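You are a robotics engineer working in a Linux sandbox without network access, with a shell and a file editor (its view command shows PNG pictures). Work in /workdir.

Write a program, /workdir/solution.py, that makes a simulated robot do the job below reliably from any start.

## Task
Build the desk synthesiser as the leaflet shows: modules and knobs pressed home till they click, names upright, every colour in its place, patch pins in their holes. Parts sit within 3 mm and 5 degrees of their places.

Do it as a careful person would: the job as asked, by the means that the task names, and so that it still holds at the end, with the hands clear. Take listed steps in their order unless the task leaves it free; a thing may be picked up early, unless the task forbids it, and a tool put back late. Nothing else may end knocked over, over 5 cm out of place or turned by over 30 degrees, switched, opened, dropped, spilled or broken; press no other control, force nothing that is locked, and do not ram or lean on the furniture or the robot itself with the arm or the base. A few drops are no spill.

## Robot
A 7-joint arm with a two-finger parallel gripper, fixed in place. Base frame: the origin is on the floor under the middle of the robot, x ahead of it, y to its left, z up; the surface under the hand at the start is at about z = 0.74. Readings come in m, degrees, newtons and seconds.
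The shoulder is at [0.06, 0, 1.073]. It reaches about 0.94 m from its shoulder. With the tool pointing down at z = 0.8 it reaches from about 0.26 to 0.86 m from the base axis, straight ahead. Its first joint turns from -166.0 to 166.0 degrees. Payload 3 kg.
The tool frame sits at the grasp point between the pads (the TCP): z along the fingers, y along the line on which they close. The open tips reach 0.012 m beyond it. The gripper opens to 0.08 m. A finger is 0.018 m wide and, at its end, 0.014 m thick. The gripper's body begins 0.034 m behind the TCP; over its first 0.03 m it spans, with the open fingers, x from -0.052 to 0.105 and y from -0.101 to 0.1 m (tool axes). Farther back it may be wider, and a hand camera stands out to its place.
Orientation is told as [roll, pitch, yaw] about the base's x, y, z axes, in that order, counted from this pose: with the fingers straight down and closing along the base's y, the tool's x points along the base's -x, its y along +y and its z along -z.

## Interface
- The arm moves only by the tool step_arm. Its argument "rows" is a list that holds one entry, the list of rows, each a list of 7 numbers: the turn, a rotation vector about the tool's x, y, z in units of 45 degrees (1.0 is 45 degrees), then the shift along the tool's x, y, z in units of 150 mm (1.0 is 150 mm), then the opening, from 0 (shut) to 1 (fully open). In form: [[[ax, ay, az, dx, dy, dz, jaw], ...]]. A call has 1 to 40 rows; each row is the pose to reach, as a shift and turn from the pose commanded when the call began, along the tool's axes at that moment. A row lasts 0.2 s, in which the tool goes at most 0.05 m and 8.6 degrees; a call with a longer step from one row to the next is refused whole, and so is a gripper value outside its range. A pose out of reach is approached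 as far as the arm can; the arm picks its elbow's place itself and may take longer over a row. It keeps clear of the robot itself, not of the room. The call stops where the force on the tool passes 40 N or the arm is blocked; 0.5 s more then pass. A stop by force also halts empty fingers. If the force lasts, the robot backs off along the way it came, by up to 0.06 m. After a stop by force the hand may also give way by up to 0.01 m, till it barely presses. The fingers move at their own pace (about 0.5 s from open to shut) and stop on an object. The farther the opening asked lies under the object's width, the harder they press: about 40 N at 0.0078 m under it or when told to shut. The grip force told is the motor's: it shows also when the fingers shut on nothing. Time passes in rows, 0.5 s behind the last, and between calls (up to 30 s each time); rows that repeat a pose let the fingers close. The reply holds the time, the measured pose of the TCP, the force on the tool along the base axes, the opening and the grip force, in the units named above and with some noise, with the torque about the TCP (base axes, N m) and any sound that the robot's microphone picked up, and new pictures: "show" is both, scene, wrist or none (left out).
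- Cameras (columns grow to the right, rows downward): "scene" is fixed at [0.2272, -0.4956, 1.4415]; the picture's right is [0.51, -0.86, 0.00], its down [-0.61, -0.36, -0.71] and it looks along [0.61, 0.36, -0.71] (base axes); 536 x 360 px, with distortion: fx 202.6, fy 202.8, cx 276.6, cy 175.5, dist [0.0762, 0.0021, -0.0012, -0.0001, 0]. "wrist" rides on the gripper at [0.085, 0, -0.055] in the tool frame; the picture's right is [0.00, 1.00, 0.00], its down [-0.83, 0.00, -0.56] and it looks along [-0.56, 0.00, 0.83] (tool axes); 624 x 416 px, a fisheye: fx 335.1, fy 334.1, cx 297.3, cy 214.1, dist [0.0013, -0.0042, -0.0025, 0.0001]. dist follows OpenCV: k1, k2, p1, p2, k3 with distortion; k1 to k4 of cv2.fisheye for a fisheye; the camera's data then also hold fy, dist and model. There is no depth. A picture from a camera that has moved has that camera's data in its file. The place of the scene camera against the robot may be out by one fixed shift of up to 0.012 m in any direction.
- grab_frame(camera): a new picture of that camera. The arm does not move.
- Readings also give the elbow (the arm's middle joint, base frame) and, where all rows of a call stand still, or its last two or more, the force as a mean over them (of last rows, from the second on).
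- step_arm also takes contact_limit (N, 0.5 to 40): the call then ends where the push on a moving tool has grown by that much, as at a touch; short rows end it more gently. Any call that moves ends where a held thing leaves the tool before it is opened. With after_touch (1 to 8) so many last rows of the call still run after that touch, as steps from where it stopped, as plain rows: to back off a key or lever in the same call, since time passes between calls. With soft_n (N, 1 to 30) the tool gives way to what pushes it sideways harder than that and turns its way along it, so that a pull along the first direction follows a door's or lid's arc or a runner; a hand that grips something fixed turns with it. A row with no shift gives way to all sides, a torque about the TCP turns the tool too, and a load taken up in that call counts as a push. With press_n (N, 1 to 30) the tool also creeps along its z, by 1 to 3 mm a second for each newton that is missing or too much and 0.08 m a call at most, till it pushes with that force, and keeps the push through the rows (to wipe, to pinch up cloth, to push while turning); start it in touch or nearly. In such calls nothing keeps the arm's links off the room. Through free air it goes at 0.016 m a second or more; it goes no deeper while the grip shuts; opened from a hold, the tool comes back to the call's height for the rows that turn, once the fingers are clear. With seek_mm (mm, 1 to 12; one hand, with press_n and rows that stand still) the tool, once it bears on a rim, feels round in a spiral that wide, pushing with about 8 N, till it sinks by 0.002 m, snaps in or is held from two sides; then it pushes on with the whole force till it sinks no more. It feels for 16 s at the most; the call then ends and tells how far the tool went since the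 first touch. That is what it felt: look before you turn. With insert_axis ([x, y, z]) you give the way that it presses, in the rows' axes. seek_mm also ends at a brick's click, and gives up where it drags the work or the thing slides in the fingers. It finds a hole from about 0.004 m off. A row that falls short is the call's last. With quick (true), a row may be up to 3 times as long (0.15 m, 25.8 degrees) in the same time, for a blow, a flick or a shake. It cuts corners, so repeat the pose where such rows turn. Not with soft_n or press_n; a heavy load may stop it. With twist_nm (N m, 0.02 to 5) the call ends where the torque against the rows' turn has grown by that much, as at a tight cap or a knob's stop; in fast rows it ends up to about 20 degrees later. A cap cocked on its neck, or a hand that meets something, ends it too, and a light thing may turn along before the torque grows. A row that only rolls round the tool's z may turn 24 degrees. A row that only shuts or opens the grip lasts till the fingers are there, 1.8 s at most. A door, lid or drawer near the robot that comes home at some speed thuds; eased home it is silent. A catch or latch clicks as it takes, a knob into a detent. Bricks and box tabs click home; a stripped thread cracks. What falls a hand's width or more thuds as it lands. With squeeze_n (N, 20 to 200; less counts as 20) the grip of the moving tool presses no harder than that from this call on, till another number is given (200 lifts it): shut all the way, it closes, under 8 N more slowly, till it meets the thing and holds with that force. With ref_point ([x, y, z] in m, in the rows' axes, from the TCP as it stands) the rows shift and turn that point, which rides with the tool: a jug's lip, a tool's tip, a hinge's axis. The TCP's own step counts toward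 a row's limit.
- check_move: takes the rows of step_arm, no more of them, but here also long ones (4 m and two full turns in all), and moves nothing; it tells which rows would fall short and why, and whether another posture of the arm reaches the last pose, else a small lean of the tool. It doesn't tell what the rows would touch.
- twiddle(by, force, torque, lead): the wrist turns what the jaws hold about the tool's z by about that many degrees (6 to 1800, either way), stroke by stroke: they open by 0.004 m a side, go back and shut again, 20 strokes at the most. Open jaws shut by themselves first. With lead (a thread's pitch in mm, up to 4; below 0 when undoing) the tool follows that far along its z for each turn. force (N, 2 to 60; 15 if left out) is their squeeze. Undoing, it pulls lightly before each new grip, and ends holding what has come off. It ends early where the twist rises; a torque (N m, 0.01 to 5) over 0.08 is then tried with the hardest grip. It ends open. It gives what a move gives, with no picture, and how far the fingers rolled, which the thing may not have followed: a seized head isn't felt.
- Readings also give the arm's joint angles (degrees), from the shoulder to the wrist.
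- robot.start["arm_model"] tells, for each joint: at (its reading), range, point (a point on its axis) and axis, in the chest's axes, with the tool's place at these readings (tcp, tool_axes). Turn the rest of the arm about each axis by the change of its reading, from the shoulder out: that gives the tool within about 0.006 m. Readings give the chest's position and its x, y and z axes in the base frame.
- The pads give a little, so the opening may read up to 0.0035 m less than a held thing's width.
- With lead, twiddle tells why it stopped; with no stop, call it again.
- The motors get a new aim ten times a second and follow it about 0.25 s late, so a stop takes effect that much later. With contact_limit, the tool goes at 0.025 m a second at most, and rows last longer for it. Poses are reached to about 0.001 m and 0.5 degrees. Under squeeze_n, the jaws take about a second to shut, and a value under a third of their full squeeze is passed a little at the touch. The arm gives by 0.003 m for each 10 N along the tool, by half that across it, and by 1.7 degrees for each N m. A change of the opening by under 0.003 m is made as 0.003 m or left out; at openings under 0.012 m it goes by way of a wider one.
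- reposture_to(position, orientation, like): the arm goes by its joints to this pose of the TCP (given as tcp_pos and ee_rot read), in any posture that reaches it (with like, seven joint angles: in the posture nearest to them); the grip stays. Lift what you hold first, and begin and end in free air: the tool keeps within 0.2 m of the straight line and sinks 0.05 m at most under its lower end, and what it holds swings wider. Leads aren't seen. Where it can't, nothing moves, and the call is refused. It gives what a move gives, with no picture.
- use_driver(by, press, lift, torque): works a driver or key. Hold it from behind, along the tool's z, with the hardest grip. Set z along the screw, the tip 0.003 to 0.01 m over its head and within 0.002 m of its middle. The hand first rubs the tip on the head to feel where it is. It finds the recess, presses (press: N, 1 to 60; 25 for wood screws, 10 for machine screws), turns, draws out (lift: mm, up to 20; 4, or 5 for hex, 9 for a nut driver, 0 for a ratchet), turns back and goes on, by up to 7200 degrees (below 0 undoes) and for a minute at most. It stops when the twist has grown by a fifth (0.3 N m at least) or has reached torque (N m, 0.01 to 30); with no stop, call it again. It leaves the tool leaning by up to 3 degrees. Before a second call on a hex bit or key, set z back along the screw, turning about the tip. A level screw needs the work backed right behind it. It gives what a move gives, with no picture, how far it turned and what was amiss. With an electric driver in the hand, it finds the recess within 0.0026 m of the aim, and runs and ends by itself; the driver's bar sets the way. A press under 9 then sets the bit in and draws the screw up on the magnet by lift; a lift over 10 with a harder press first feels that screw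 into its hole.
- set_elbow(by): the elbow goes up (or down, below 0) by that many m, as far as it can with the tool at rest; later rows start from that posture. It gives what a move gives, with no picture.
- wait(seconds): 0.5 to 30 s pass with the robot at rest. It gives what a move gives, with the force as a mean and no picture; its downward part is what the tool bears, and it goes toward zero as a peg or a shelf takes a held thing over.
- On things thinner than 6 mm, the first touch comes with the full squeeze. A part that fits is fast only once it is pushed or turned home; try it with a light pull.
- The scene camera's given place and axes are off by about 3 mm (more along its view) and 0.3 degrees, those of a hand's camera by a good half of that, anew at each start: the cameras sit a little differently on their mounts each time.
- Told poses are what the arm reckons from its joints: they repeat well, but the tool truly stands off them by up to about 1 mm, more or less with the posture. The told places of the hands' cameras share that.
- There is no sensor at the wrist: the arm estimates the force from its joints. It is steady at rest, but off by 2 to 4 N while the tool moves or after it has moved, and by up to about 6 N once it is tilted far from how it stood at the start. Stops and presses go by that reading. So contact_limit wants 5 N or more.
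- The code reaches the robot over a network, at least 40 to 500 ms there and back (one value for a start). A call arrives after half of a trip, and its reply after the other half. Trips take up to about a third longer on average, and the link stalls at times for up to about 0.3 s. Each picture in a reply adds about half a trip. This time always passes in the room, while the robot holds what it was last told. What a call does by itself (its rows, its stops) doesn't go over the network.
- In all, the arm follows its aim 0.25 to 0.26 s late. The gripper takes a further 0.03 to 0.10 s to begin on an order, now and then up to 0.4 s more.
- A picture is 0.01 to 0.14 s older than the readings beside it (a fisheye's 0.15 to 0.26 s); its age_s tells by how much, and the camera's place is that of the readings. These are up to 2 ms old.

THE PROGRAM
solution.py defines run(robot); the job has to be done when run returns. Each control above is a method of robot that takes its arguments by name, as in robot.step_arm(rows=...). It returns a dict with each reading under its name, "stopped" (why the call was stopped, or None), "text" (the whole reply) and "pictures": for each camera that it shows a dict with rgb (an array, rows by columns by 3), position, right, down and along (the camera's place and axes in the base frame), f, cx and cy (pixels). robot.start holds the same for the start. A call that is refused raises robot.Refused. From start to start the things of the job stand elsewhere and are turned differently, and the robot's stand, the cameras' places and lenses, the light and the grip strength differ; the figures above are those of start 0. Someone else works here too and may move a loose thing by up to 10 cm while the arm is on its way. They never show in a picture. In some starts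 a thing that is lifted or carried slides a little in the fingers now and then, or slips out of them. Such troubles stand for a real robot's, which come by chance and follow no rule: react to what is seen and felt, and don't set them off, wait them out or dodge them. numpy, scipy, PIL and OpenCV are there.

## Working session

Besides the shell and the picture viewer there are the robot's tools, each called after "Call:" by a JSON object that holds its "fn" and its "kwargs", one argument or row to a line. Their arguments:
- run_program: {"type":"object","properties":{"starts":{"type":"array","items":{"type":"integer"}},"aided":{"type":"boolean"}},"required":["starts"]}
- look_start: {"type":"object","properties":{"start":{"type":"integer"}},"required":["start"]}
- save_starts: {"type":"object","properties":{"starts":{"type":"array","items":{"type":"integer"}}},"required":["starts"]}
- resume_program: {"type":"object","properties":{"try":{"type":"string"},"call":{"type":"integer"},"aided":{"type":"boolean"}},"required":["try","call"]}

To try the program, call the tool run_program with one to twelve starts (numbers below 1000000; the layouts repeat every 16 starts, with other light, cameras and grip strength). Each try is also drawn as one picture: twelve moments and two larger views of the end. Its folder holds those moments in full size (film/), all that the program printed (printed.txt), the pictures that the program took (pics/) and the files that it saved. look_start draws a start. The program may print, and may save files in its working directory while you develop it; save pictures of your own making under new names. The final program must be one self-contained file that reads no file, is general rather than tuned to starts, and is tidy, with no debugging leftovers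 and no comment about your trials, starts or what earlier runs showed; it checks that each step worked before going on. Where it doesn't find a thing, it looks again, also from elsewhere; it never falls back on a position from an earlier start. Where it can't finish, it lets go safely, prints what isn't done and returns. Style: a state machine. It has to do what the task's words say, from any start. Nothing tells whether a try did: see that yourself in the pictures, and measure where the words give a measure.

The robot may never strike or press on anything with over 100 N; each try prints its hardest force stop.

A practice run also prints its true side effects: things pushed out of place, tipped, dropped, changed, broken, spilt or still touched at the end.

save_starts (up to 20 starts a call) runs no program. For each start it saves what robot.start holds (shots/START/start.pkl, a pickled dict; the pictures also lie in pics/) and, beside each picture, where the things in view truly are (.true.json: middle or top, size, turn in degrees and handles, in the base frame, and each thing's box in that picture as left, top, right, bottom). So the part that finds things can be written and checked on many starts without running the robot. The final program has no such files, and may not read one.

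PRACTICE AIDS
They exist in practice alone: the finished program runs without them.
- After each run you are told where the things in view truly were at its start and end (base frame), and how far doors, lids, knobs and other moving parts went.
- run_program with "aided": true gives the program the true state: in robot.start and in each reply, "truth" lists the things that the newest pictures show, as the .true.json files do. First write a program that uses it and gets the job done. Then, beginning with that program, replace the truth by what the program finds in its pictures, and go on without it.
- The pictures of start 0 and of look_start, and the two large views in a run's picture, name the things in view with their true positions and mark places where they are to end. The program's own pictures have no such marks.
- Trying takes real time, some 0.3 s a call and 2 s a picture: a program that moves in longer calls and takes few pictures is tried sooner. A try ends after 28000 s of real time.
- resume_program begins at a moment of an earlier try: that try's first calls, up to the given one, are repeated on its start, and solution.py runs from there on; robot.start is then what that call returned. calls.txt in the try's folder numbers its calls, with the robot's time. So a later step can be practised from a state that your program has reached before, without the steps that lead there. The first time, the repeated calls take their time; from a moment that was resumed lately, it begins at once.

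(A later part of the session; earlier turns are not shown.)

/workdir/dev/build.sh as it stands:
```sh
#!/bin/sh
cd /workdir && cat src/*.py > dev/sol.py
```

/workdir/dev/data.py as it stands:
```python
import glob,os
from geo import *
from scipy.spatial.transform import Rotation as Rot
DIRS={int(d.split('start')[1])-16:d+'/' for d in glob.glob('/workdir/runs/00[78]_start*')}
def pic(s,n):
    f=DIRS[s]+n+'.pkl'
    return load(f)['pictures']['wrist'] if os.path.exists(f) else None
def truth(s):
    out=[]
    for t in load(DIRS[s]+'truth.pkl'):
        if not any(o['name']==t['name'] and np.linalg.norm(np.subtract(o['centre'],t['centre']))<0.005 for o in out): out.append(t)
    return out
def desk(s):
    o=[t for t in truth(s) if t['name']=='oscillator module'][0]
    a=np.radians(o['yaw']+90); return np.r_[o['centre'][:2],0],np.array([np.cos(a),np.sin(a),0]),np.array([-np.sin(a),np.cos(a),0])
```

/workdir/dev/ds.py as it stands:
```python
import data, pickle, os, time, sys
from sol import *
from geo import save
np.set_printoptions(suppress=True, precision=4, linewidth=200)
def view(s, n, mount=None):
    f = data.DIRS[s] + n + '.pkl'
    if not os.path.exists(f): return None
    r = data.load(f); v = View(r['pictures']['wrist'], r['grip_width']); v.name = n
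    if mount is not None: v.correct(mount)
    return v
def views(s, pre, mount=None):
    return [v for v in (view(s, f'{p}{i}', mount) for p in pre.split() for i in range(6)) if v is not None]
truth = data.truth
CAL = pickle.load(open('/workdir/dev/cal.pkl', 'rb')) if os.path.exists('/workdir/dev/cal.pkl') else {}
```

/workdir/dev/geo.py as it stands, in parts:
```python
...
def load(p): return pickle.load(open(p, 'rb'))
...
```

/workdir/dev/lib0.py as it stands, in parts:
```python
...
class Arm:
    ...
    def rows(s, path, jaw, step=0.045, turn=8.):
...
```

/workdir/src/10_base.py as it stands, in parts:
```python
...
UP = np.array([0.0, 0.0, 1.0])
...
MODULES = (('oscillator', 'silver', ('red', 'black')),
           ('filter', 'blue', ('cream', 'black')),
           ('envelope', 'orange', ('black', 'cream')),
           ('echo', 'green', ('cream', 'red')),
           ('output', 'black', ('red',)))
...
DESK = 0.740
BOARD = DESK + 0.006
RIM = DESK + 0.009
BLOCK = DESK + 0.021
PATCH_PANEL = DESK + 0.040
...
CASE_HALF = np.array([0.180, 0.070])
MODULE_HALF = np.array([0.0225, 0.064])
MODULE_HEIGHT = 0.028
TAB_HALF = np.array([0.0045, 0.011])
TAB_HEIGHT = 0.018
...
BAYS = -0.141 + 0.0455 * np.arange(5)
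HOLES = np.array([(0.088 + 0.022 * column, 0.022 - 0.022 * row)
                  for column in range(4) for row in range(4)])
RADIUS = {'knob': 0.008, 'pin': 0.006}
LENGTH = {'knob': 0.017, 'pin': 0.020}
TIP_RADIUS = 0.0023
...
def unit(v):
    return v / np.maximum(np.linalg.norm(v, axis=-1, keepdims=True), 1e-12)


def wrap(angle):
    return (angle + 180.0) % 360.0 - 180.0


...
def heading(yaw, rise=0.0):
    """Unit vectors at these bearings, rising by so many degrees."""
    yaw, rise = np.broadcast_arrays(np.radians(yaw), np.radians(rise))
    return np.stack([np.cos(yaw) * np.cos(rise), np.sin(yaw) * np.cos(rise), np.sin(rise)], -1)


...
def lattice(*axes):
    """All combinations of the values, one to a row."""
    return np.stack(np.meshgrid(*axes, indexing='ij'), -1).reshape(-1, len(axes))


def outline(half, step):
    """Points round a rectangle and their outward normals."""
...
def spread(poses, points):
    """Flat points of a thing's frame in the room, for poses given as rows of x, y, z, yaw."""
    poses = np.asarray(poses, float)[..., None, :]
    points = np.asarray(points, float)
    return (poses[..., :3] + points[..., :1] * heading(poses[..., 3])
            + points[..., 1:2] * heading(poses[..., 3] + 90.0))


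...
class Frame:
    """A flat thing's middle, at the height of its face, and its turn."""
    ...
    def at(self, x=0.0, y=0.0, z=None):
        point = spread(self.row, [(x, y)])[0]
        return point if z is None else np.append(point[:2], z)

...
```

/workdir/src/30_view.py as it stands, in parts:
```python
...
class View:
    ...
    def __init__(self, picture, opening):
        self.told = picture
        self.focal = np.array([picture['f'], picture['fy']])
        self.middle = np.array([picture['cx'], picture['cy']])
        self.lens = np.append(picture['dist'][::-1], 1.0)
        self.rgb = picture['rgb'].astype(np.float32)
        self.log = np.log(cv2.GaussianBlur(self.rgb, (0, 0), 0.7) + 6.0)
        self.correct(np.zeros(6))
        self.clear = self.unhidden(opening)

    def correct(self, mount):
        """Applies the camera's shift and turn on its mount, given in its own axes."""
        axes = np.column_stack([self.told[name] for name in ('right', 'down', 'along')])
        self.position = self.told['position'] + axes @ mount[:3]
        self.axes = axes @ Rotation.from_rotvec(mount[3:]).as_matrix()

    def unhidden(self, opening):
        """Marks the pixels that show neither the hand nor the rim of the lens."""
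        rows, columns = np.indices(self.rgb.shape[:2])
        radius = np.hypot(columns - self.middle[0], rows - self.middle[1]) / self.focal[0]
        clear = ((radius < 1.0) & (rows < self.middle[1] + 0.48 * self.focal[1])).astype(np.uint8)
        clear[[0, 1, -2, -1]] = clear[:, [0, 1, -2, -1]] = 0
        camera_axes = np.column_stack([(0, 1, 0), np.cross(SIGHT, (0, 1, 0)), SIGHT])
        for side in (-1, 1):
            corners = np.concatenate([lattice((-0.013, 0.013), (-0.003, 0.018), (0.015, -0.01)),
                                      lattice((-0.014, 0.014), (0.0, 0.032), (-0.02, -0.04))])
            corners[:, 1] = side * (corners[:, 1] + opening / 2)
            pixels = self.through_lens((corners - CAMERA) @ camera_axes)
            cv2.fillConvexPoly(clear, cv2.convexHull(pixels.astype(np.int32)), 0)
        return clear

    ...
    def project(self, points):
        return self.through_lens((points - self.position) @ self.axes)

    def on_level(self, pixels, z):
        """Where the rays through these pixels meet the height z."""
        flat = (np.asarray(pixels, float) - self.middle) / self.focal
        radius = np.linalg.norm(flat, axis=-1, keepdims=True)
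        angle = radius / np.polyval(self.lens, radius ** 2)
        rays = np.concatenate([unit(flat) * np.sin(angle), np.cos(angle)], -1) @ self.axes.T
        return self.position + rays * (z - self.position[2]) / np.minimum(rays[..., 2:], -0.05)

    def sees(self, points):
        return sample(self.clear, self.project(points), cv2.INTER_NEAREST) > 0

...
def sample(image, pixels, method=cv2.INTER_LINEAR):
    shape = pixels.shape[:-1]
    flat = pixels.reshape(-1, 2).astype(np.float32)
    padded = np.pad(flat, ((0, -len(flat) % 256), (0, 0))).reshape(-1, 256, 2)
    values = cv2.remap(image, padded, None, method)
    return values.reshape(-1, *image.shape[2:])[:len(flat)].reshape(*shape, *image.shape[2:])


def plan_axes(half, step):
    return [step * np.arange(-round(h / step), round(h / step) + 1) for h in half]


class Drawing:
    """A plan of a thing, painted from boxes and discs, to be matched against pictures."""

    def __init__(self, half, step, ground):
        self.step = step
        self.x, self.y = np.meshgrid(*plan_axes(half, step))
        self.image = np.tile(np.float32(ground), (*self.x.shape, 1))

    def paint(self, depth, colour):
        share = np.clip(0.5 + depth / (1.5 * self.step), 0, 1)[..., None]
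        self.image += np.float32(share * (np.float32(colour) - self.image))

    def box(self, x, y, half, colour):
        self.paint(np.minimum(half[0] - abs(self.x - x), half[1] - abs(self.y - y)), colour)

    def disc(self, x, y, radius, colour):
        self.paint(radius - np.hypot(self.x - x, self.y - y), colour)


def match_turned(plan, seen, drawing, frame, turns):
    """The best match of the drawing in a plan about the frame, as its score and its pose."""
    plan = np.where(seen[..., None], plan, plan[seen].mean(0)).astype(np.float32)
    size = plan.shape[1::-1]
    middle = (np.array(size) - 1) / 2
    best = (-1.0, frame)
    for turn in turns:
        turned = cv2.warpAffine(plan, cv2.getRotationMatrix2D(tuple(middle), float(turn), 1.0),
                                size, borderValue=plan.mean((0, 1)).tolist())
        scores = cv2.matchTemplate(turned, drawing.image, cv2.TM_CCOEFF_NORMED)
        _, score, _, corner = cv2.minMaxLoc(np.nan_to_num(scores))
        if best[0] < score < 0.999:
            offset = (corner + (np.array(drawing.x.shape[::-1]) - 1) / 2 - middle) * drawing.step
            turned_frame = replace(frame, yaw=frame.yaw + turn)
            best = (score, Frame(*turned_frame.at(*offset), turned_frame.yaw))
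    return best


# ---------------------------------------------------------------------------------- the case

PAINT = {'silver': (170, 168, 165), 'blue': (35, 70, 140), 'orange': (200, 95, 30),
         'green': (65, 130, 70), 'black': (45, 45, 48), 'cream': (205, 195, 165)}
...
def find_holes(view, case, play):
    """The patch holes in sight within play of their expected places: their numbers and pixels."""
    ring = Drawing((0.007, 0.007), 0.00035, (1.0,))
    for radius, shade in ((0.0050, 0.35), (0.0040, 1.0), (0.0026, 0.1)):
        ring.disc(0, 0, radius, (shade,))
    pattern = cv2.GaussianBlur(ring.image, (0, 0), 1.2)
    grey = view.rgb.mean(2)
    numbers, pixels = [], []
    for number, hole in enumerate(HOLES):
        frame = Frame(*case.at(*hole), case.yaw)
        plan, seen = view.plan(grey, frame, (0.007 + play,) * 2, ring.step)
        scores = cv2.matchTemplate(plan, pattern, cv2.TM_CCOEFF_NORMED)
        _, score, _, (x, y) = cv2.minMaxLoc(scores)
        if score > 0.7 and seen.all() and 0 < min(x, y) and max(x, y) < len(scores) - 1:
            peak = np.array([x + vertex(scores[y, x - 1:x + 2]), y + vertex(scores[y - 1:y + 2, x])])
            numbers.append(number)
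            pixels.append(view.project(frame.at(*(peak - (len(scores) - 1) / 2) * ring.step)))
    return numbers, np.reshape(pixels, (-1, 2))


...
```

View /workdir/v/a.png

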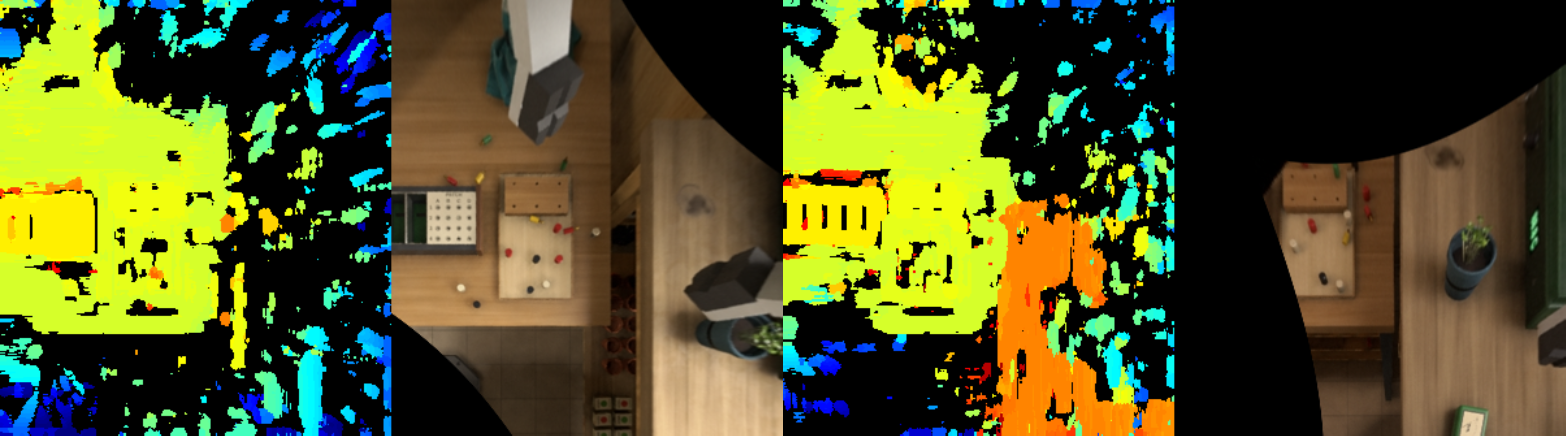

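```bash
cd /workdir
python - <<'EOF'
import re
s=open('src/30_view.py').read()
i=s.index('class Drawing:')
s=s[:i]+'''class Drawing:
    """A plan of a thing, painted from boxes and discs, to be matched against pictures."""

    def __init__(self, half, step, ground):
        self.half, self.step = np.array(half), step
        self.x, self.y = np.meshgrid(*plan_axes(half, step))
        self.image = np.tile(np.sqrt(np.float32(ground)), (*self.x.shape, 1))

    def paint(self, depth, colour):
        share = np.clip(0.5 + depth / (1.5 * self.step), 0, 1)[..., None]
        self.image += np.float32(share * (np.sqrt(colour) - self.image))

    def box(self, x, y, half, colour):
        self.paint(np.minimum(half[0] - abs(self.x - x), half[1] - abs(self.y - y)), colour)

    def disc(self, x, y, radius, colour):
        self.paint(radius - np.hypot(self.x - x, self.y - y), colour)

    def match(self, view, frame, half, turns):
        """The best match in the view round the frame, as its score and its pose."""
        blur = 0.4 * self.step * view.focal[0] / np.linalg.norm(view.position - frame.at())
        plan, seen = view.plan(cv2.GaussianBlur(np.sqrt(view.rgb), (0, 0), blur), frame, half, self.step)
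        best = (0.0, frame)
        if seen.mean() < 0.2:
            return best
        mean = plan[seen].mean(0)
        plan[~seen] = mean
        size = plan.shape[1::-1]
        middle = (np.array(size) - 1) / 2
        for turn in turns:
            turned = cv2.warpAffine(plan, cv2.getRotationMatrix2D(tuple(middle), float(turn), 1.0),
                                    size, borderValue=mean.tolist())
            scores = cv2.matchTemplate(turned, self.image, cv2.TM_CCOEFF_NORMED)
            _, score, _, corner = cv2.minMaxLoc(np.nan_to_num(scores))
            if best[0] < score < 0.999:
                offset = (corner + (np.array(self.x.shape[::-1]) - 1) / 2 - middle) * self.step
                turned_frame = replace(frame, yaw=frame.yaw + turn)
                best = (score, Frame(*turned_frame.at(*offset), turned_frame.yaw))
        return best


def search(views, draw, z):
    """The likeliest pose at the height z of the thing that draw(step) paints, with its score."""
    coarse, fine = draw(0.005), draw(0.002)
    found = []
    for view in views:
        frame = Frame(*view.on_level(view.middle - (0, 30), z), 0.0)
        _, frame = coarse.match(view, frame, (0.5, 0.5), np.arange(0, 360, 5))
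        found.append(fine.match(view, frame, fine.half + 0.03, np.arange(-4, 5)))
    return max(found, key=lambda item: item[0])


def find_holes(view, frame, holes, pattern, play):
    """The holes in sight within play of their expected places: their numbers and pixels."""
    grey = np.sqrt(view.rgb.mean(2))
    image = cv2.GaussianBlur(pattern.image, (0, 0), 1.2)
    numbers, pixels = [], []
    for number, hole in enumerate(holes):
        about = Frame(*frame.at(*hole), frame.yaw)
        plan, seen = view.plan(grey, about, pattern.half + play, pattern.step)
        scores = cv2.matchTemplate(plan, image, cv2.TM_CCOEFF_NORMED)
        _, score, _, (x, y) = cv2.minMaxLoc(scores)
        if score > 0.7 and seen.all() and 0 < min(x, y) and max(x, y) < len(scores) - 1:
            peak = np.array([x + vertex(scores[y, x - 1:x + 2]), y + vertex(scores[y - 1:y + 2, x])])
            numbers.append(number)
            pixels.append(view.project(about.at(*(peak - (len(scores) - 1) / 2) * pattern.step)))
    return numbers, np.reshape(pixels, (-1, 2))


def vertex(three):
    return 0.5 * (three[0] - three[2]) / min(three[0] - 2 * three[1] + three[2], -1e-9)


def fit_holes(views, frame, holes, pattern, play, mount=None):
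    """Fits the frame, and the camera's mount if given, to its holes; None if too few agree."""
    sightings = [(view, *find_holes(view, frame, holes, pattern, play)) for view in views]
    sightings = [sighting for sighting in sightings if len(sighting[1]) >= 2 + len(holes) // 4]
    if len(sightings) < (1 if mount is None else 3):
        return None

    def misses(x):
        pose = frame.row + (*x[:2] / 1000, 0, x[2])
        doubts = []
        if mount is not None:
            pose[2] += x[3] / 1000
            doubts = [x[3:] / (1, 3, 3, 3, 6, 6, 6)]
            for view in views:
                view.correct(x[4:] / 1000)
        return np.concatenate([(view.project(spread(pose, holes[numbers])) - pixels).ravel()
                               for view, numbers, pixels in sightings] + doubts)

    first = np.zeros(3) if mount is None else np.append(np.zeros(4), 1000 * mount)
    best = least_squares(misses, first, loss='soft_l1', f_scale=0.5).x
    if np.median(np.abs(misses(best))) > 1.2:
        return None
    if mount is not None:
        mount[:] = best[4:] / 1000
    return Frame(*(frame.row + (*best[:2] / 1000, 0, best[2])))


# ---------------------------------------------------------------------- the case and the tray

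PAINT = {'silver': (170, 168, 165), 'blue': (35, 70, 140), 'orange': (200, 95, 30),
         'green': (65, 130, 70), 'black': (45, 45, 48), 'cream': (205, 195, 165),
         'oak': (160, 115, 70), 'pine': (195, 165, 120)}


def draw_case(step, fitted):
    """The case from above, with so many modules in it."""
    drawing = Drawing(CASE_HALF, step, (85, 55, 40))
    drawing.box(0, 0, (0.168, 0.080), (55, 55, 60))
    drawing.box(BAYS[2], 0, (0.115, 0.056), (110, 110, 110))
    for bay, x in enumerate(BAYS):
        if bay < fitted:
            drawing.box(x, 0, MODULE_HALF, PAINT[MODULES[bay][1]])
        else:
            drawing.box(x, 0, (0.020, 0.052), (24, 40, 24))
    drawing.box(0.116, 0, (0.052, 0.055), PAINT['cream'])
    for x, y in HOLES:
        drawing.disc(x, y, 0.004, (70, 65, 55))
    return drawing


def fit_case(views, case, play, mount=None):
    socket = Drawing((0.007, 0.007), 0.00035, (200,))
    for radius, shade in ((0.0050, 70), (0.0040, 200), (0.0026, 25)):
        socket.disc(0, 0, radius, (shade,))
    return fit_holes(views, case, HOLES, socket, play, mount)


def draw_tray(step):
    """The knobs' board from above, with the pins' block at its far end."""
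    drawing = Drawing(TRAY_HALF + 0.015, step, PAINT['oak'])
    drawing.box(0, 0, TRAY_HALF - 0.003, PAINT['pine'])
    drawing.box(0, BLOCK_Y, BLOCK_HALF, PAINT['oak'])
    for x, y in BLOCK_HOLES:
        drawing.disc(x, y, 0.003, (40, 30, 20))
    return drawing


def fit_tray(views, tray, play):
    bore = Drawing((0.006, 0.006), 0.0004, (150,))
    bore.disc(0, 0, 0.003, (30,))
    return fit_holes(views, replace(tray, z=BLOCK), BLOCK_HOLES, bore, play)
'''
open('src/30_view.py','w').write(s)
s=open('src/10_base.py').read()
s=s.replace("RADIUS = {","""TRAY_HALF = np.array([0.085, 0.140])
BLOCK_HALF = np.array([0.070, 0.040])
BLOCK_Y = 0.085
BLOCK_HOLES = np.array([(x, BLOCK_Y + y) for x in (-0.05, 0.0, 0.05) for y in (-0.025, 0.025)])
RADIUS = {""")
open('src/10_base.py','w').write(s)
EOF
dev/build.sh && cd dev && cat > t_tray.py <<'EOF'
from ds import *
out={}; acc={z:[] for z in (RIM,BLOCK)}
for s in range(16):
    m,row=CAL[s]; t0=time.time()
    sc0,c=search(views(s,'over',m),lambda st:draw_case(st,0),PATCH_PANEL)
    sc,t=search(views(s,'over',m),draw_tray,RIM); V=views(s,'sur',m)
    t1=fit_tray(V,t,0.012); t2=t1 and fit_tray(V,t1,0.003)
    print(s,round(sc0,2),round(sc,2),t.row.round(3),t2 and ((t2.row-t.row)*[1000,1000,0,1]).round(1),round(time.time()-t0,1))
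    if t2:
        out[s]=t2.row
        for z in acc:
            for v in V:
                im,seen=v.plan(v.log.mean(2),replace(t2,z=z),(0.1,0.16),0.00025)
                g=np.hypot(*np.gradient(im)); acc[z].append((np.minimum(g,.03)*seen,seen))
pickle.dump(out,open('tray.pkl','wb'))
x,y=plan_axes((0.1,0.16),0.00025)
from scipy.signal import find_peaks
for z in acc:
    g=sum(a for a,b in acc[z])/np.maximum(1,sum(b.astype(float) for a,b in acc[z]))
    for nm,prof,ax in (('x@block',g[(y>.06)&(y<.11)].mean(0),x),('x@front',g[(y>-.1)&(y<0)].mean(0),x),('y',g[:,(abs(x)>.01)&(abs(x)<.04)].mean(1),y)):
        k=find_peaks(prof,prominence=0.001)[0]; print(z,nm,[(round(float(ax[i])*1000,1),int(prof[i]*1000)) for i in k])
EOF
python t_tray.py
```

```text
0 0.91 0.67 [  0.704   0.093   0.749 316.   ] [ 4.  -1.8  0.  -0.9] 3.0
1 0.96 0.59 [  0.707   0.228   0.749 327.   ] [4.9 0.5 0.  0.2] 2.9
2 0.83 0.66 [  0.88   -0.192   0.749 314.   ] None 3.0
3 0.96 0.66 [  0.67    0.123   0.749 313.   ] [2.  4.3 0.  2. ] 3.0
4 0.96 0.63 [  0.706   0.157   0.749 314.   ] [1.6 4.6 0.  0.9] 3.0
5 0.95 0.66 [  0.704   0.09    0.749 314.   ] [1.9 3.  0.  1. ] 3.0
6 0.93 0.67 [  0.634   0.089   0.749 314.   ] [2.1 2.8 0.  1.3] 3.0
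7 0.89 0.7 [  0.566   0.161   0.749 313.   ] [0.5 1.3 0.  1.9] 3.1
8 0.95 0.64 [ 0.849 -0.067  0.749 44.   ] None 3.1
9 0.94 0.65 [  0.662  -0.336   0.749 269.   ] [4.1 0.7 0.  0.9] 3.2
10 0.92 0.63 [ 0.756 -0.162  0.749 42.   ] None 3.2
11 0.92 0.57 [  0.807   0.123   0.749 314.   ] [5.5 2.5 0.  0.7] 3.1
12 0.95 0.69 [  0.702   0.163   0.749 316.   ] [ 4.   1.4  0.  -1. ] 3.2
13 0.95 0.62 [  0.982  -0.086   0.749 314.   ] None 3.0
14 0.95 0.69 [  0.777   0.09    0.749 314.   ] [2.3 3.4 0.  1. ] 3.0
15 0.95 0.62 [  0.612  -0.433   0.749 271.   ] [ 3.1 -3.3  0.  -1. ] 3.0
0.749 x@block [(-88.0, 17), (-84.8, 21), (-81.5, 22), (-72.2, 15), (-66.2, 13), (-53.8, 5), (4.0, 5), (53.5, 6), (73.0, 14), (79.8, 21), (82.0, 21), (84.8, 18), (89.5, 9)]
0.749 x@front [(-91.5, 14), (-88.0, 18), (-84.5, 27), (-81.5, 16), (-7.5, 7), (60.5, 5), (80.0, 22), (84.8, 25)]
0.749 y [(-144.5, 15), (-140.2, 22), (-54.2, 6), (-2.8, 6), (44.2, 19), (52.5, 10), (89.8, 4), (98.0, 4), (114.0, 5), (128.8, 8), (139.5, 21), (144.5, 13)]
0.761 x@block [(-90.8, 15), (-88.0, 14), (-78.0, 15), (-70.0, 27), (-51.3, 8), (-1.0, 8), (50.2, 8), (70.0, 25), (77.5, 17), (81.8, 13)]
0.761 x@front [(-90.0, 19), (-82.0, 11), (-74.8, 8), (-71.5, 6), (-6.8, 7), (66.8, 15), (69.8, 13), (74.8, 15), (80.8, 16)]
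0.761 y [(-145.0, 11), (-140.8, 16), (-134.2, 7), (-116.0, 5), (-54.2, 6), (35.8, 11), (45.0, 20), (48.8, 4), (51.5, 4), (68.5, 5), (71.0, 4), (75.5, 4), (84.0, 3), (87.3, 7), (95.8, 5), (104.0, 4), (106.8, 4), (112.2, 4), (118.3, 5), (125.2, 17), (132.5, 13), (135.0, 13), (147.2, 6), (156.0, 7)]
```

```bash
cd /workdir && python - <<'EOF'
s=open('src/30_view.py').read()
s=s.replace("self.image = np.tile(np.sqrt(np.float32(ground)), (*self.x.shape, 1))","self.image = np.tile(np.float32(ground), (*self.x.shape, 1))")
s=s.replace("share * (np.sqrt(colour) - self.image)","share * (np.array(colour) - self.image)")
s=s.replace("""        plan, seen = view.plan(cv2.GaussianBlur(np.sqrt(view.rgb), (0, 0), blur), frame, half, self.step)
""","""        plan, seen = view.plan(cv2.GaussianBlur(view.rgb, (0, 0), blur), frame, half, self.step)
        plan, pattern = shades(plan), shades(self.image)
""")
s=s.replace("cv2.matchTemplate(turned, self.image, cv2","cv2.matchTemplate(turned, pattern, cv2")
s=s.replace("grey = np.sqrt(view.rgb.mean(2))","grey = view.rgb.mean(2)")
s=s.replace("def search(views, draw, z):\n    \"\"\"The likeliest pose at the height z of the thing that draw(step) paints, with its score.\"\"\"",
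"def search(views, draw, z):\n    \"\"\"Poses at the height z of the thing that draw(step) paints, with scores, the best first.\"\"\"")
s=s.replace("return max(found, key=lambda item: item[0])","return sorted(found, key=lambda item: -item[0])")
s=s.replace("def plan_axes(",'''def shades(rgb):
    """Redness, yellowness and a little of the brightness; light and shadow change them little."""
    red, green, blue = np.moveaxis(np.log(rgb + 6.0), -1, 0)
    return np.stack([red - green, green - blue, 0.2 * green], -1).astype(np.float32)


def plan_axes(''')
open('src/30_view.py','w').write(s)
EOF
dev/build.sh && cd dev && cat > t_tray.py <<'EOF'
from ds import *
out={}
for s in range(16):
    m,row=CAL[s]; t0=time.time()
    C=search(views(s,'over'),lambda st:draw_case(st,0),PATCH_PANEL)
    T=search(views(s,'over',m),draw_tray,RIM); V=views(s,'sur',m); t=T[0][1]
    t1=fit_tray(V,t,0.012); t2=t1 and fit_tray(V,t1,0.003)
    print(s,[(round(a,2),int(np.linalg.norm(b.row[:2]-row[:2])<.02)) for a,b in C],[(round(a,2),int(np.linalg.norm(b.row[:2]-t.row[:2])<.02)) for a,b in T],t2 and ((t2.row-t.row)*[1000,1000,0,1]).round(1))
    if t2: out[s]=t2.row
pickle.dump(out,open('tray.pkl','wb'))
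EOF
python t_tray.py
```

```text
0 [(0.83, 1), (0.8, 1), (0.39, 0), (0.29, 0)] [(0.61, 1), (0.6, 1), (0.51, 0), (0.36, 0)] [ 4.   1.2  0.  -0.9]
1 [(0.85, 1), (0.77, 1), (0.38, 0), (0.28, 0)] [(0.56, 1), (0.54, 1), (0.53, 0), (0.47, 0)] [ 2.3 -1.2  0.   0.2]
2 [(0.76, 1), (0.75, 1), (0.6, 1), (0.15, 0)] [(0.63, 1), (0.59, 0), (0.52, 0), (0.36, 0)] None
3 [(0.85, 1), (0.79, 1), (0.52, 0), (0.15, 0)] [(0.66, 1), (0.65, 1), (0.52, 0), (0.48, 0)] [1.9 1.4 0.  1. ]
4 [(0.83, 1), (0.78, 1), (0.26, 0), (0.17, 0)] [(0.55, 1), (0.54, 1), (0.51, 0), (0.42, 0)] [-1.3  1.8  0.   0.9]
5 [(0.83, 1), (0.79, 1), (0.52, 0), (0.23, 0)] [(0.73, 1), (0.72, 1), (0.53, 0), (0.35, 0)] [ 1.2 -2.4  0.  -1. ]
6 [(0.83, 1), (0.74, 1), (0.38, 0), (0.18, 0)] [(0.62, 1), (0.6, 0), (0.53, 0), (0.42, 0)] None
7 [(0.74, 1), (0.57, 1), (0.39, 0), (0.26, 0)] [(0.67, 1), (0.63, 1), (0.5, 0), (0.4, 0)] [ 0.3 -2.2  0.   0.9]
8 [(0.8, 1), (0.75, 1), (0.28, 0), (0.22, 0)] [(0.61, 1), (0.56, 1), (0.49, 0), (0.39, 0)] [ 0.6 -0.4  0.  -1. ]
9 [(0.82, 1), (0.8, 1), (0.8, 1), (0.28, 0)] [(0.69, 1), (0.63, 1), (0.54, 0), (0.28, 0)] [2.1 0.7 0.  0.9]
10 [(0.79, 1), (0.68, 1), (0.3, 0), (0.27, 0)] [(0.65, 1), (0.62, 1), (0.49, 0), (0.35, 0)] [ 0.4 -0.3  0.  -1.1]
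11 [(0.85, 1), (0.81, 1), (0.79, 1), (0.3, 0)] [(0.55, 1), (0.55, 0), (0.49, 0), (0.44, 0)] None
12 [(0.83, 1), (0.78, 1), (0.28, 0), (0.23, 0)] [(0.67, 1), (0.67, 1), (0.49, 0), (0.36, 0)] [4.1 3.2 0.  0. ]
13 [(0.85, 1), (0.78, 1), (0.48, 0), (0.28, 0)] [(0.63, 1), (0.61, 1), (0.44, 0), (0.18, 0)] [ 3.3  2.2  0.  -1. ]
14 [(0.86, 1), (0.82, 1), (0.8, 1), (0.28, 0)] [(0.69, 1), (0.67, 1), (0.39, 0), (0.04, 0)] [1.6 1.3 0.  1. ]
15 [(0.81, 1), (0.76, 1), (0.65, 0), (0.2, 0)] [(0.55, 1), (0.54, 0), (0.54, 0), (0.15, 0)] None
```

```bash
cd /workdir && python - <<'EOF'
s=open('src/30_view.py').read()
s=s.replace("""        self.log = np.log(cv2.GaussianBlur(self.rgb, (0, 0), 0.7) + 6.0)
        self.correct(np.zeros(6))
        self.clear = self.unhidden(opening)
""","""        self.log = np.log(cv2.GaussianBlur(self.rgb, (0, 0), 0.7) + 6.0)
        self.relief = shades(cv2.GaussianBlur(self.rgb, (0, 0), 0.6) + 8.0) * np.float32([1.5, 1.5, 5])
        self.tints = {}
        self.correct(np.zeros(6))
        self.clear = self.unhidden(opening)
""")
s=s.replace("""    def unhidden(self""",'''    def balance(self, white):
        """Rates every pixel for every colour, taking this log colour as that of the patch panel."""
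        red, light, blue = np.moveaxis(self.log - np.float32(white), -1, 0)
        a, b = red - light, light - blue
        warmth, hue = 0.56 * a + 0.83 * b, 0.83 * a - 0.56 * b
        plain = ramp(np.abs(hue), 0.25, 0.12)
        paleness = light - 2.5 * warmth
        around = cv2.medianBlur(np.uint8(np.clip(200 + 60 * paleness, 0, 255)), 61) / 60 - 200 / 60
        self.tints = {
            'red': ramp(a - 0.7 * np.maximum(b, 0), 0.25, 0.45),
            'green': ramp(0.3 * b - a, 0.1, 0.25) * ramp(b, -0.1, 0.05),
            'yellow': ramp(b - 1.5 * a, 0.12, 0.3) * ramp(a, -0.2, -0.05),
            'blue': ramp(-b, 0.22, 0.35) * ramp(a - b, -0.25, -0.05),
            'orange': ramp(a, 0.36, 0.47) * ramp(b, 0.3, 0.45),
            'black': ramp(-light - 5 * np.maximum(warmth, -0.03), 0.5, 0.9) * plain,
            'silver': ramp(warmth, 0.07, 0.01) * ramp(light, -1.0, -0.7) * plain,
            'cream': (ramp(paleness - around.astype(np.float32), 0.05, 0.25) * plain
                      * ramp(warmth, 0.24, 0.14) * ramp(light + 3 * warmth, -0.9, -0.55))}

    def unhidden(self''')
s=s.replace("def shades(rgb):",'''def ramp(value, low, high):
    return np.clip((value - low) / (high - low), 0, 1)


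def shades(rgb):''')
i=s.index("def fit_tray(")
s=s[:i]+'''def fit_tray(views, tray, play):
    """The tray's pose that best suits the edges in these views, with its score."""
    lines = [(outline(TRAY_HALF, 0.02), 0.0, RIM), (outline(TRAY_HALF - RIM_WIDTH, 0.02), 0.0, RIM),
             (outline(BLOCK_HALF, 0.006), BLOCK_Y, BLOCK)]
    points = np.concatenate([edge[0] + (0, y) for edge, y, _ in lines])
    normals = np.concatenate([edge[1] for edge, _, _ in lines])
    lift = np.concatenate([np.full(len(edge[0]), z - RIM) for edge, _, z in lines])[:, None] * UP

    def score(poses, slack):
        return edge_score(views, spread(poses, points) + lift, spread(poses * (0, 0, 0, 1), normals), slack)

    row, quality = climb(score, tray.row, (play, play, 0, 300 * play), slack=play / 3)
    return quality, Frame(*row)
'''
s=s.replace("# ---------------------------------------------------------------------- the case and the tray",'''def edge_score(views, points, normals, slack, weights=1.0):
    """How sharply the pictures change across these points; one score for each row of points."""
    total, count = 0.0, 0.0
    for view in views:
        pixel = np.linalg.norm(points.reshape(-1, 3)[0] - view.position) / view.focal[0]
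        step = normals * (pixel + slack)
        outside, inside = view.project(points + step), view.project(points - step)
        change = np.linalg.norm(sample(view.relief, outside) - sample(view.relief, inside), axis=-1)
        seen = sample(view.clear, outside, cv2.INTER_NEAREST) * weights
        total = total + (seen * change / (change + 0.25)).sum(-1)
        count = count + seen.sum(-1)
    return total / (count + 0.05 * points.shape[-2])


def tint_score(views, points, colour):
    """The share of these points that has the colour; one score for each row of points."""
    total, count = 0.0, 1e-6
    for view in views:
        pixels = view.project(points)
        seen = sample(view.clear, pixels, cv2.INTER_NEAREST)
        total = total + (seen * sample(view.tints[colour], pixels)).sum(-1)
        count = count + seen.sum(-1)
    return total / count


def climb(score, start, scale, slack=0.0, rounds=9, count=150):
    """Finds the best row by scattering ever nearer round the best ones so far."""
    random = np.random.default_rng(0)
    best = np.atleast_2d(start).astype(float)
    for done in range(rounds):
        size = 3 * count if done == 0 else count
        trials = best[np.arange(size) % len(best)]
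        trials = trials + 0.62 ** done * np.array(scale) * random.standard_normal(trials.shape)
        trials = np.concatenate([best, trials])
        scores = score(trials, slack * max(0.0, 1 - done / 4))
        best = trials[np.argsort(-scores)[:max(2, 14 - 2 * done)]]
    return best[0], float(scores.max())


# ---------------------------------------------------------------------- the case and the tray''')
open('src/30_view.py','w').write(s)
s=open('src/10_base.py').read()
s=s.replace("BLOCK_HALF = ","RIM_WIDTH = 0.0035\nBLOCK_HALF = ",1)
open('src/10_base.py','w').write(s)
EOF
cat > src/35_parts.py <<'EOF'


def panel_colour(views, case):
    """The log colour of the patch panel between its holes."""
    points = spread(case.row, HOLES[[0, 1, 2, 4, 5, 6, 8, 9, 10]] + (0.011, -0.011))
    colours = [sample(view.log, view.project(points[view.sees(points)])) for view in views
               if view.sees(points).any()]
    colours = np.concatenate(colours)
    unclipped = colours[colours.max(1) < np.log(250)]
    return np.median(unclipped if len(unclipped) > 5 else colours, 0)


# ------------------------------------------------------------------------------- the modules

def module_seeds(views, colour):
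    """Rough poses of panels of this colour, with scores, the best first."""
    step = 0.004
    shape = Drawing(MODULE_HALF + 0.012, step, (-0.6,))
    shape.box(0, 0, MODULE_HALF, (1.0,))
    seeds = []
    for view in views:
        frame = Frame(*view.on_level(view.middle - (0, 30), BOARD + MODULE_HEIGHT), 0.0)
        plan, seen = view.plan(view.tints[colour], frame, (0.45, 0.45), step)
        x, y = plan_axes((0.45, 0.45), step)
        scores = []
        for yaw in range(0, 180, 10):
            kernel = np.pad(shape.image[..., 0], ((4, 4), (14, 14)))
            middle = (np.array(kernel.shape[::-1]) - 1) / 2
            kernel = cv2.warpAffine(kernel, cv2.getRotationMatrix2D(tuple(middle), -yaw, 1.0),
                                    kernel.shape[::-1])
            scores.append(cv2.filter2D(plan * seen, -1, kernel / kernel[kernel > 0].sum()))
        best = np.max(scores, 0)
        for row, column in peaks(best, 0.3, 15):
            yaw = 10.0 * np.argmax([score[row, column] for score in scores])
            seeds.append((float(best[row, column]), Frame(*frame.at(x[column], y[row]), yaw)))
    return sorted(seeds, key=lambda item: -item[0])


def peaks(image, least, size):
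    return np.argwhere((image > least) & (image == ndimage.maximum_filter(image, size)))


def fit_module(views, module, colour, play, rise=0.0):
    """The panel's pose that best suits these views, with its score; either end may be the name."""
    edge, edge_normals = outline(MODULE_HALF, 0.008)
    tab, tab_normals = outline(TAB_HALF, 0.005)
    points, normals = np.concatenate([edge, tab]), np.concatenate([edge_normals, tab_normals])
    lift = np.append(np.zeros(len(edge)), np.full(len(tab), TAB_HEIGHT))[:, None] * UP

    def score(poses, slack):
        inner, outer = (tint_score(views, spread(poses, edge + side * (0.002 + slack) * edge_normals), colour)
                        for side in (-1, 1))
        sharp = edge_score(views, spread(poses, points) + lift, spread(poses * (0, 0, 0, 1), normals), slack)
        return 0.5 * (sharp + inner - 0.5 * outer)

    row, quality = climb(score, module.row, (play, play, rise, 700 * play), slack=play / 3, rounds=11)
    return quality, Frame(*row)


def name_lead(views, module):
    """Above 0 where the name lies at the frame's +y end and the jacks at the other, else below 0."""
    middle = lattice(np.linspace(-0.005, 0.005, 21), np.linspace(0.053, 0.059, 7))
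    busy = []
    for end in (1, -1):
        points = spread(module.row, end * middle)
        busy.append(np.mean([sample(view.log, view.project(points)).mean(1).std() + 0.01
                             for view in views if view.sees(points).all()] or [np.nan]))
    return float(np.nan_to_num(np.log(busy[0] / busy[1])))


# ---------------------------------------------------------------------------- knobs and pins

KINDS = {'red': ('knob', 'pin'), 'black': ('knob',), 'cream': ('knob',),
         'yellow': ('pin',), 'green': ('pin',)}


@dataclass(eq=False)
class Part:
    """A knob, or a pin's head, as a cylinder; its axis points to the end that goes in."""
    kind: str
    colour: str
    centre: np.ndarray
    axis: np.ndarray
    quality: float = 0.0
    way_known: bool = False
    failures: int = 0

    @property
    def standing(self):
        return abs(self.axis[2]) > 0.9

    @property
    def foot(self):
        rise = abs(self.axis[2])
        return self.centre[2] - rise * LENGTH[self.kind] / 2 - math.sqrt(1 - rise ** 2) * RADIUS[self.kind]


def cylinder_edges(view, centres, axes, radius, length):
    """A cylinder's outline and near rim as the view has them: points and outward normals."""
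    toward = unit(view.position - centres)[:, None]
    axes = axes[:, None] * np.where((axes[:, None] * toward).sum(-1, keepdims=True) < 0, -1, 1)
    facing = (axes * toward).sum(-1, keepdims=True)
    side = unit(np.cross(axes, toward))
    front, along = np.cross(side, axes), np.cross(side, toward) * -1
    arc = np.radians([15, 45, 75, 105, 135, 165])[:, None]
    points, normals = [], []
    for sign in (-1, 1):
        stations = length * np.linspace(-0.35, 0.35, 4)[:, None]
        points.append(stations * axes + sign * radius * side)
        normals.append(np.repeat(sign * side, len(stations), 1))
    for end, half in ((1, 1), (-1, -1), (1, -1)):
        points.append(end * length / 2 * axes + (radius - 0.0003) * (np.cos(arc) * side - half * np.sin(arc) * front))
        normals.append(unit(np.cos(arc) * facing * side + half * np.sin(arc) * along))
    return centres[:, None] + np.concatenate(points, 1), np.concatenate(normals, 1)


def cylinder_score(views, kind, colour, rows, slack):
    """Rates rows of x, y, z, yaw and rise as poses of a part of this kind and colour."""
    centres, axes = rows[:, :3], heading(rows[:, 3], rows[:, 4])
    scores = []
    for view in views:
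        points, normals = cylinder_edges(view, centres, axes, RADIUS[kind], LENGTH[kind])
        rim, outward = points[:, :20], normals[:, :20] * (0.0015 + slack)
        inner = np.concatenate([rim - outward, (rim + centres[:, None])[:, ::2] / 2], 1)
        tint = tint_score([view], inner, colour) - 0.8 * tint_score([view], rim + outward, colour)
        weights = np.where(np.arange(points.shape[1]) < 20, 1.0, 0.5)
        scores.append(0.65 * edge_score([view], points, normals, slack, weights) + 0.35 * tint)
    return np.mean(scores, 0)


def fit_part(views, colour, seed):
    """The knob or pin of this colour that best explains the views near the seed."""
    found = []
    for kind in KINDS[colour]:
        def score(rows, slack):
            return cylinder_score(views, kind, colour, rows, slack) - 0.001 * np.minimum(
                np.abs(rows[:, 4]), np.abs(90 - rows[:, 4]))

        lying = [(*seed, yaw, 0) for yaw in range(0, 180, 15)]
        for start, scale in (((*seed, 0, 90), (0.003, 0.003, 0.005, 0, 0)),
                             (lying, (0.003, 0.003, 0.005, 15, 12))):
            row, quality = climb(score, start, scale, slack=0.001, count=100)
            found.append(Part(kind, colour, row[:3], heading(row[3], row[4]), quality))
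    return max(found, key=lambda part: part.quality)


def part_seeds(views, frame, half):
    """Colours and rough places of the small blobs on which the views agree."""
    step = 0.002
    x, y = plan_axes(half, step)
    levels = DESK + np.array([0.008, 0.016, 0.026, 0.038, 0.052])
    colours = list(KINDS)
    images = [np.dstack([view.tints[colour] for colour in colours]) for view in views]
    blobs = []
    for z in levels:
        total, count = 0.0, 0
        for view, image in zip(views, images):
            plan, seen = view.plan(image, replace(frame, z=z), half, step)
            seen = cv2.erode(seen.astype(np.uint8), np.ones((9, 9)))[..., None]
            blob = cv2.GaussianBlur(plan, (0, 0), 2.0) - 1.2 * cv2.GaussianBlur(plan, (0, 0), 8.0)
            total, count = total + seen * np.log(np.maximum(blob, 0.02)), count + seen
        blobs.append(np.exp(total / np.maximum(count, 1)) * (count >= min(2, len(views))))
    blobs = np.array(blobs)
    return [(colour, frame.at(x[column], y[row], levels[blobs[:, row, column, k].argmax()]))
            for k, colour in enumerate(colours) for row, column in peaks(blobs[..., k].max(0), 0.15, 7)]


def tip_lead(views, part):
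    """Above 0 where a brass tip shows at the end that the axis points to, else below 0."""
    leads = []
    for end in (1, -1):
        stations = end * (LENGTH['pin'] / 2 + np.linspace(0.002, 0.010, 5))[:, None] * part.axis
        scores = []
        for view in views:
            side = unit(np.cross(part.axis, view.position - part.centre))
            normals = np.repeat([side, -side], len(stations), 0)
            points = part.centre + np.tile(stations, (2, 1)) + TIP_RADIUS * normals
            shifted = points + np.linspace(-0.0012, 0.0012, 7)[:, None, None] * side
            scores.append(edge_score([view], shifted, normals, 0.0).max())
        leads.append(np.mean(scores))
    return leads[0] - leads[1]


def bore_darkness(view, part, end):
    """How much darker the middle of a knob's end is than its rim; None if it is turned away."""
    face, normal = part.centre + end * LENGTH['knob'] / 2 * part.axis, end * part.axis
    if normal @ unit(view.position - face) < 0.4 or not view.sees(face[None])[0]:
        return None
    first = unit(np.cross(normal, (0.3, 0.5, 0.8)))
    ring = heading(np.arange(0, 360, 30))[:, :2] @ np.array([first, np.cross(normal, first)])
    middle, rim = (np.median(sample(view.log, view.project(face + radius * ring)).mean(1))
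                   for radius in (0.0012, 0.0052))
    return float(rim - middle)
EOF
dev/build.sh && cd dev && cat >> ds.py <<'EOF'
_W={}
def wviews(s, pre):
    m,row=CAL[s]
    if s not in _W: _W[s]=panel_colour(views(s,'cal',m),Frame(*row))
    V=views(s,pre,m)
    for v in V: v.balance(_W[s])
    return V
EOF
cat > t_tray2.py <<'EOF'
from ds import *
old=pickle.load(open('tray.pkl','rb')); out={}
for s in range(16):
    m,row=CAL[s]; t0=time.time(); O=wviews(s,'over'); V=wviews(s,'sur')
    T=[(round(a,2),)+fit_tray(O,t,0.004) for a,t in search(O,draw_tray,RIM)]
    t=max(T,key=lambda x:x[1])[2]; q,t2=fit_tray(V[:4],t,0.003); out[s]=t2.row
    print(s,[(a,round(q,2),int(np.linalg.norm(b.row[:2]-t.row[:2])<.02)) for a,q,b in T],round(q,2),((t2.row-t.row)*[1000,1000,0,1]).round(1), s in old and (wrap((t2.row-old[s])*[1000,1000,0,1])).round(1),round(time.time()-t0,1))
pickle.dump(out,open('tray2.pkl','wb'))
EOF
python t_tray2.py
```

```text
0 [(0.61, 0.41, 1), (0.6, 0.41, 1), (0.51, 0.23, 0), (0.36, 0.11, 0)] 0.39 [ 0.7 -0.   0.   0.1] [-0.4 -0.4  0.  -0.1] 2.5
1 [(0.56, 0.4, 1), (0.54, 0.4, 1), (0.53, 0.11, 0), (0.47, 0.3, 0)] 0.37 [ 2.2 -1.6  0.  -0.2] [-0.6  0.6  0.  -0. ] 2.5
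2 [(0.63, 0.21, 0), (0.59, 0.41, 1), (0.52, 0.24, 0), (0.36, 0.12, 0)] 0.41 [0.3 1.4 0.  0.2] False 2.3
3 [(0.66, 0.4, 1), (0.65, 0.4, 1), (0.52, 0.25, 0), (0.48, 0.15, 0)] 0.41 [ 1.1  0.5  0.  -0.3] [-0.3  0.3  0.  -0.2] 2.4
4 [(0.55, 0.41, 1), (0.54, 0.41, 1), (0.51, 0.14, 0), (0.42, 0.33, 0)] 0.4 [-0.1 -0.5  0.   0. ] [-0.2 -0.1  0.   0. ] 2.3
5 [(0.73, 0.42, 1), (0.72, 0.42, 1), (0.53, 0.23, 0), (0.35, 0.1, 0)] 0.42 [ 1.8  0.5  0.  -0.1] [-0.1  0.   0.  -0. ] 2.3
6 [(0.62, 0.21, 0), (0.6, 0.41, 1), (0.53, 0.25, 0), (0.42, 0.13, 0)] 0.41 [ 1.1 -0.6  0.  -0. ] False 2.2
7 [(0.67, 0.41, 1), (0.63, 0.41, 1), (0.5, 0.17, 0), (0.4, 0.14, 0)] 0.43 [ 0.4 -0.4  0.   0.1] [-0.3  0.1  0.  -0. ] 2.2
8 [(0.61, 0.42, 1), (0.56, 0.42, 1), (0.49, 0.17, 0), (0.39, 0.34, 0)] 0.42 [0.1 0.2 0.  0. ] [-0.2  0.1  0.  -0.1] 2.3
9 [(0.69, 0.39, 1), (0.63, 0.39, 1), (0.54, 0.23, 0), (0.28, 0.06, 0)] 0.38 [ 0.  -0.5  0.   0.2] [-0.2  0.   0.   0. ] 2.2
10 [(0.65, 0.41, 1), (0.62, 0.41, 1), (0.49, 0.25, 0), (0.35, 0.17, 0)] 0.4 [ 0.7 -0.1  0.   0.1] [-0.7 -0.4  0.  -0. ] 2.2
11 [(0.55, 0.16, 0), (0.55, 0.37, 1), (0.49, 0.23, 0), (0.44, 0.25, 0)] 0.35 [1.5 0.7 0.  0.2] False 2.1
12 [(0.67, 0.39, 1), (0.67, 0.39, 1), (0.49, 0.15, 0), (0.36, 0.28, 0)] 0.39 [2.8 1.5 0.  0.1] [-0.2 -0.2  0.   0.1] 2.3
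13 [(0.63, 0.43, 1), (0.61, 0.43, 1), (0.44, 0.31, 0), (0.18, 0.08, 0)] 0.44 [2.4 1.8 0.  0.1] [-0.  -0.4  0.   0.1] 2.2
14 [(0.69, 0.4, 1), (0.67, 0.4, 1), (0.39, 0.27, 0), (0.04, 0.15, 0)] 0.39 [1.6 1.6 0.  0.1] [ 0.1 -0.   0.   0.1] 2.1
15 [(0.55, 0.24, 0), (0.54, 0.38, 1), (0.54, 0.38, 1), (0.15, 0.22, 0)] 0.37 [ 0.  -1.   0.   0.1] False 2.2
```

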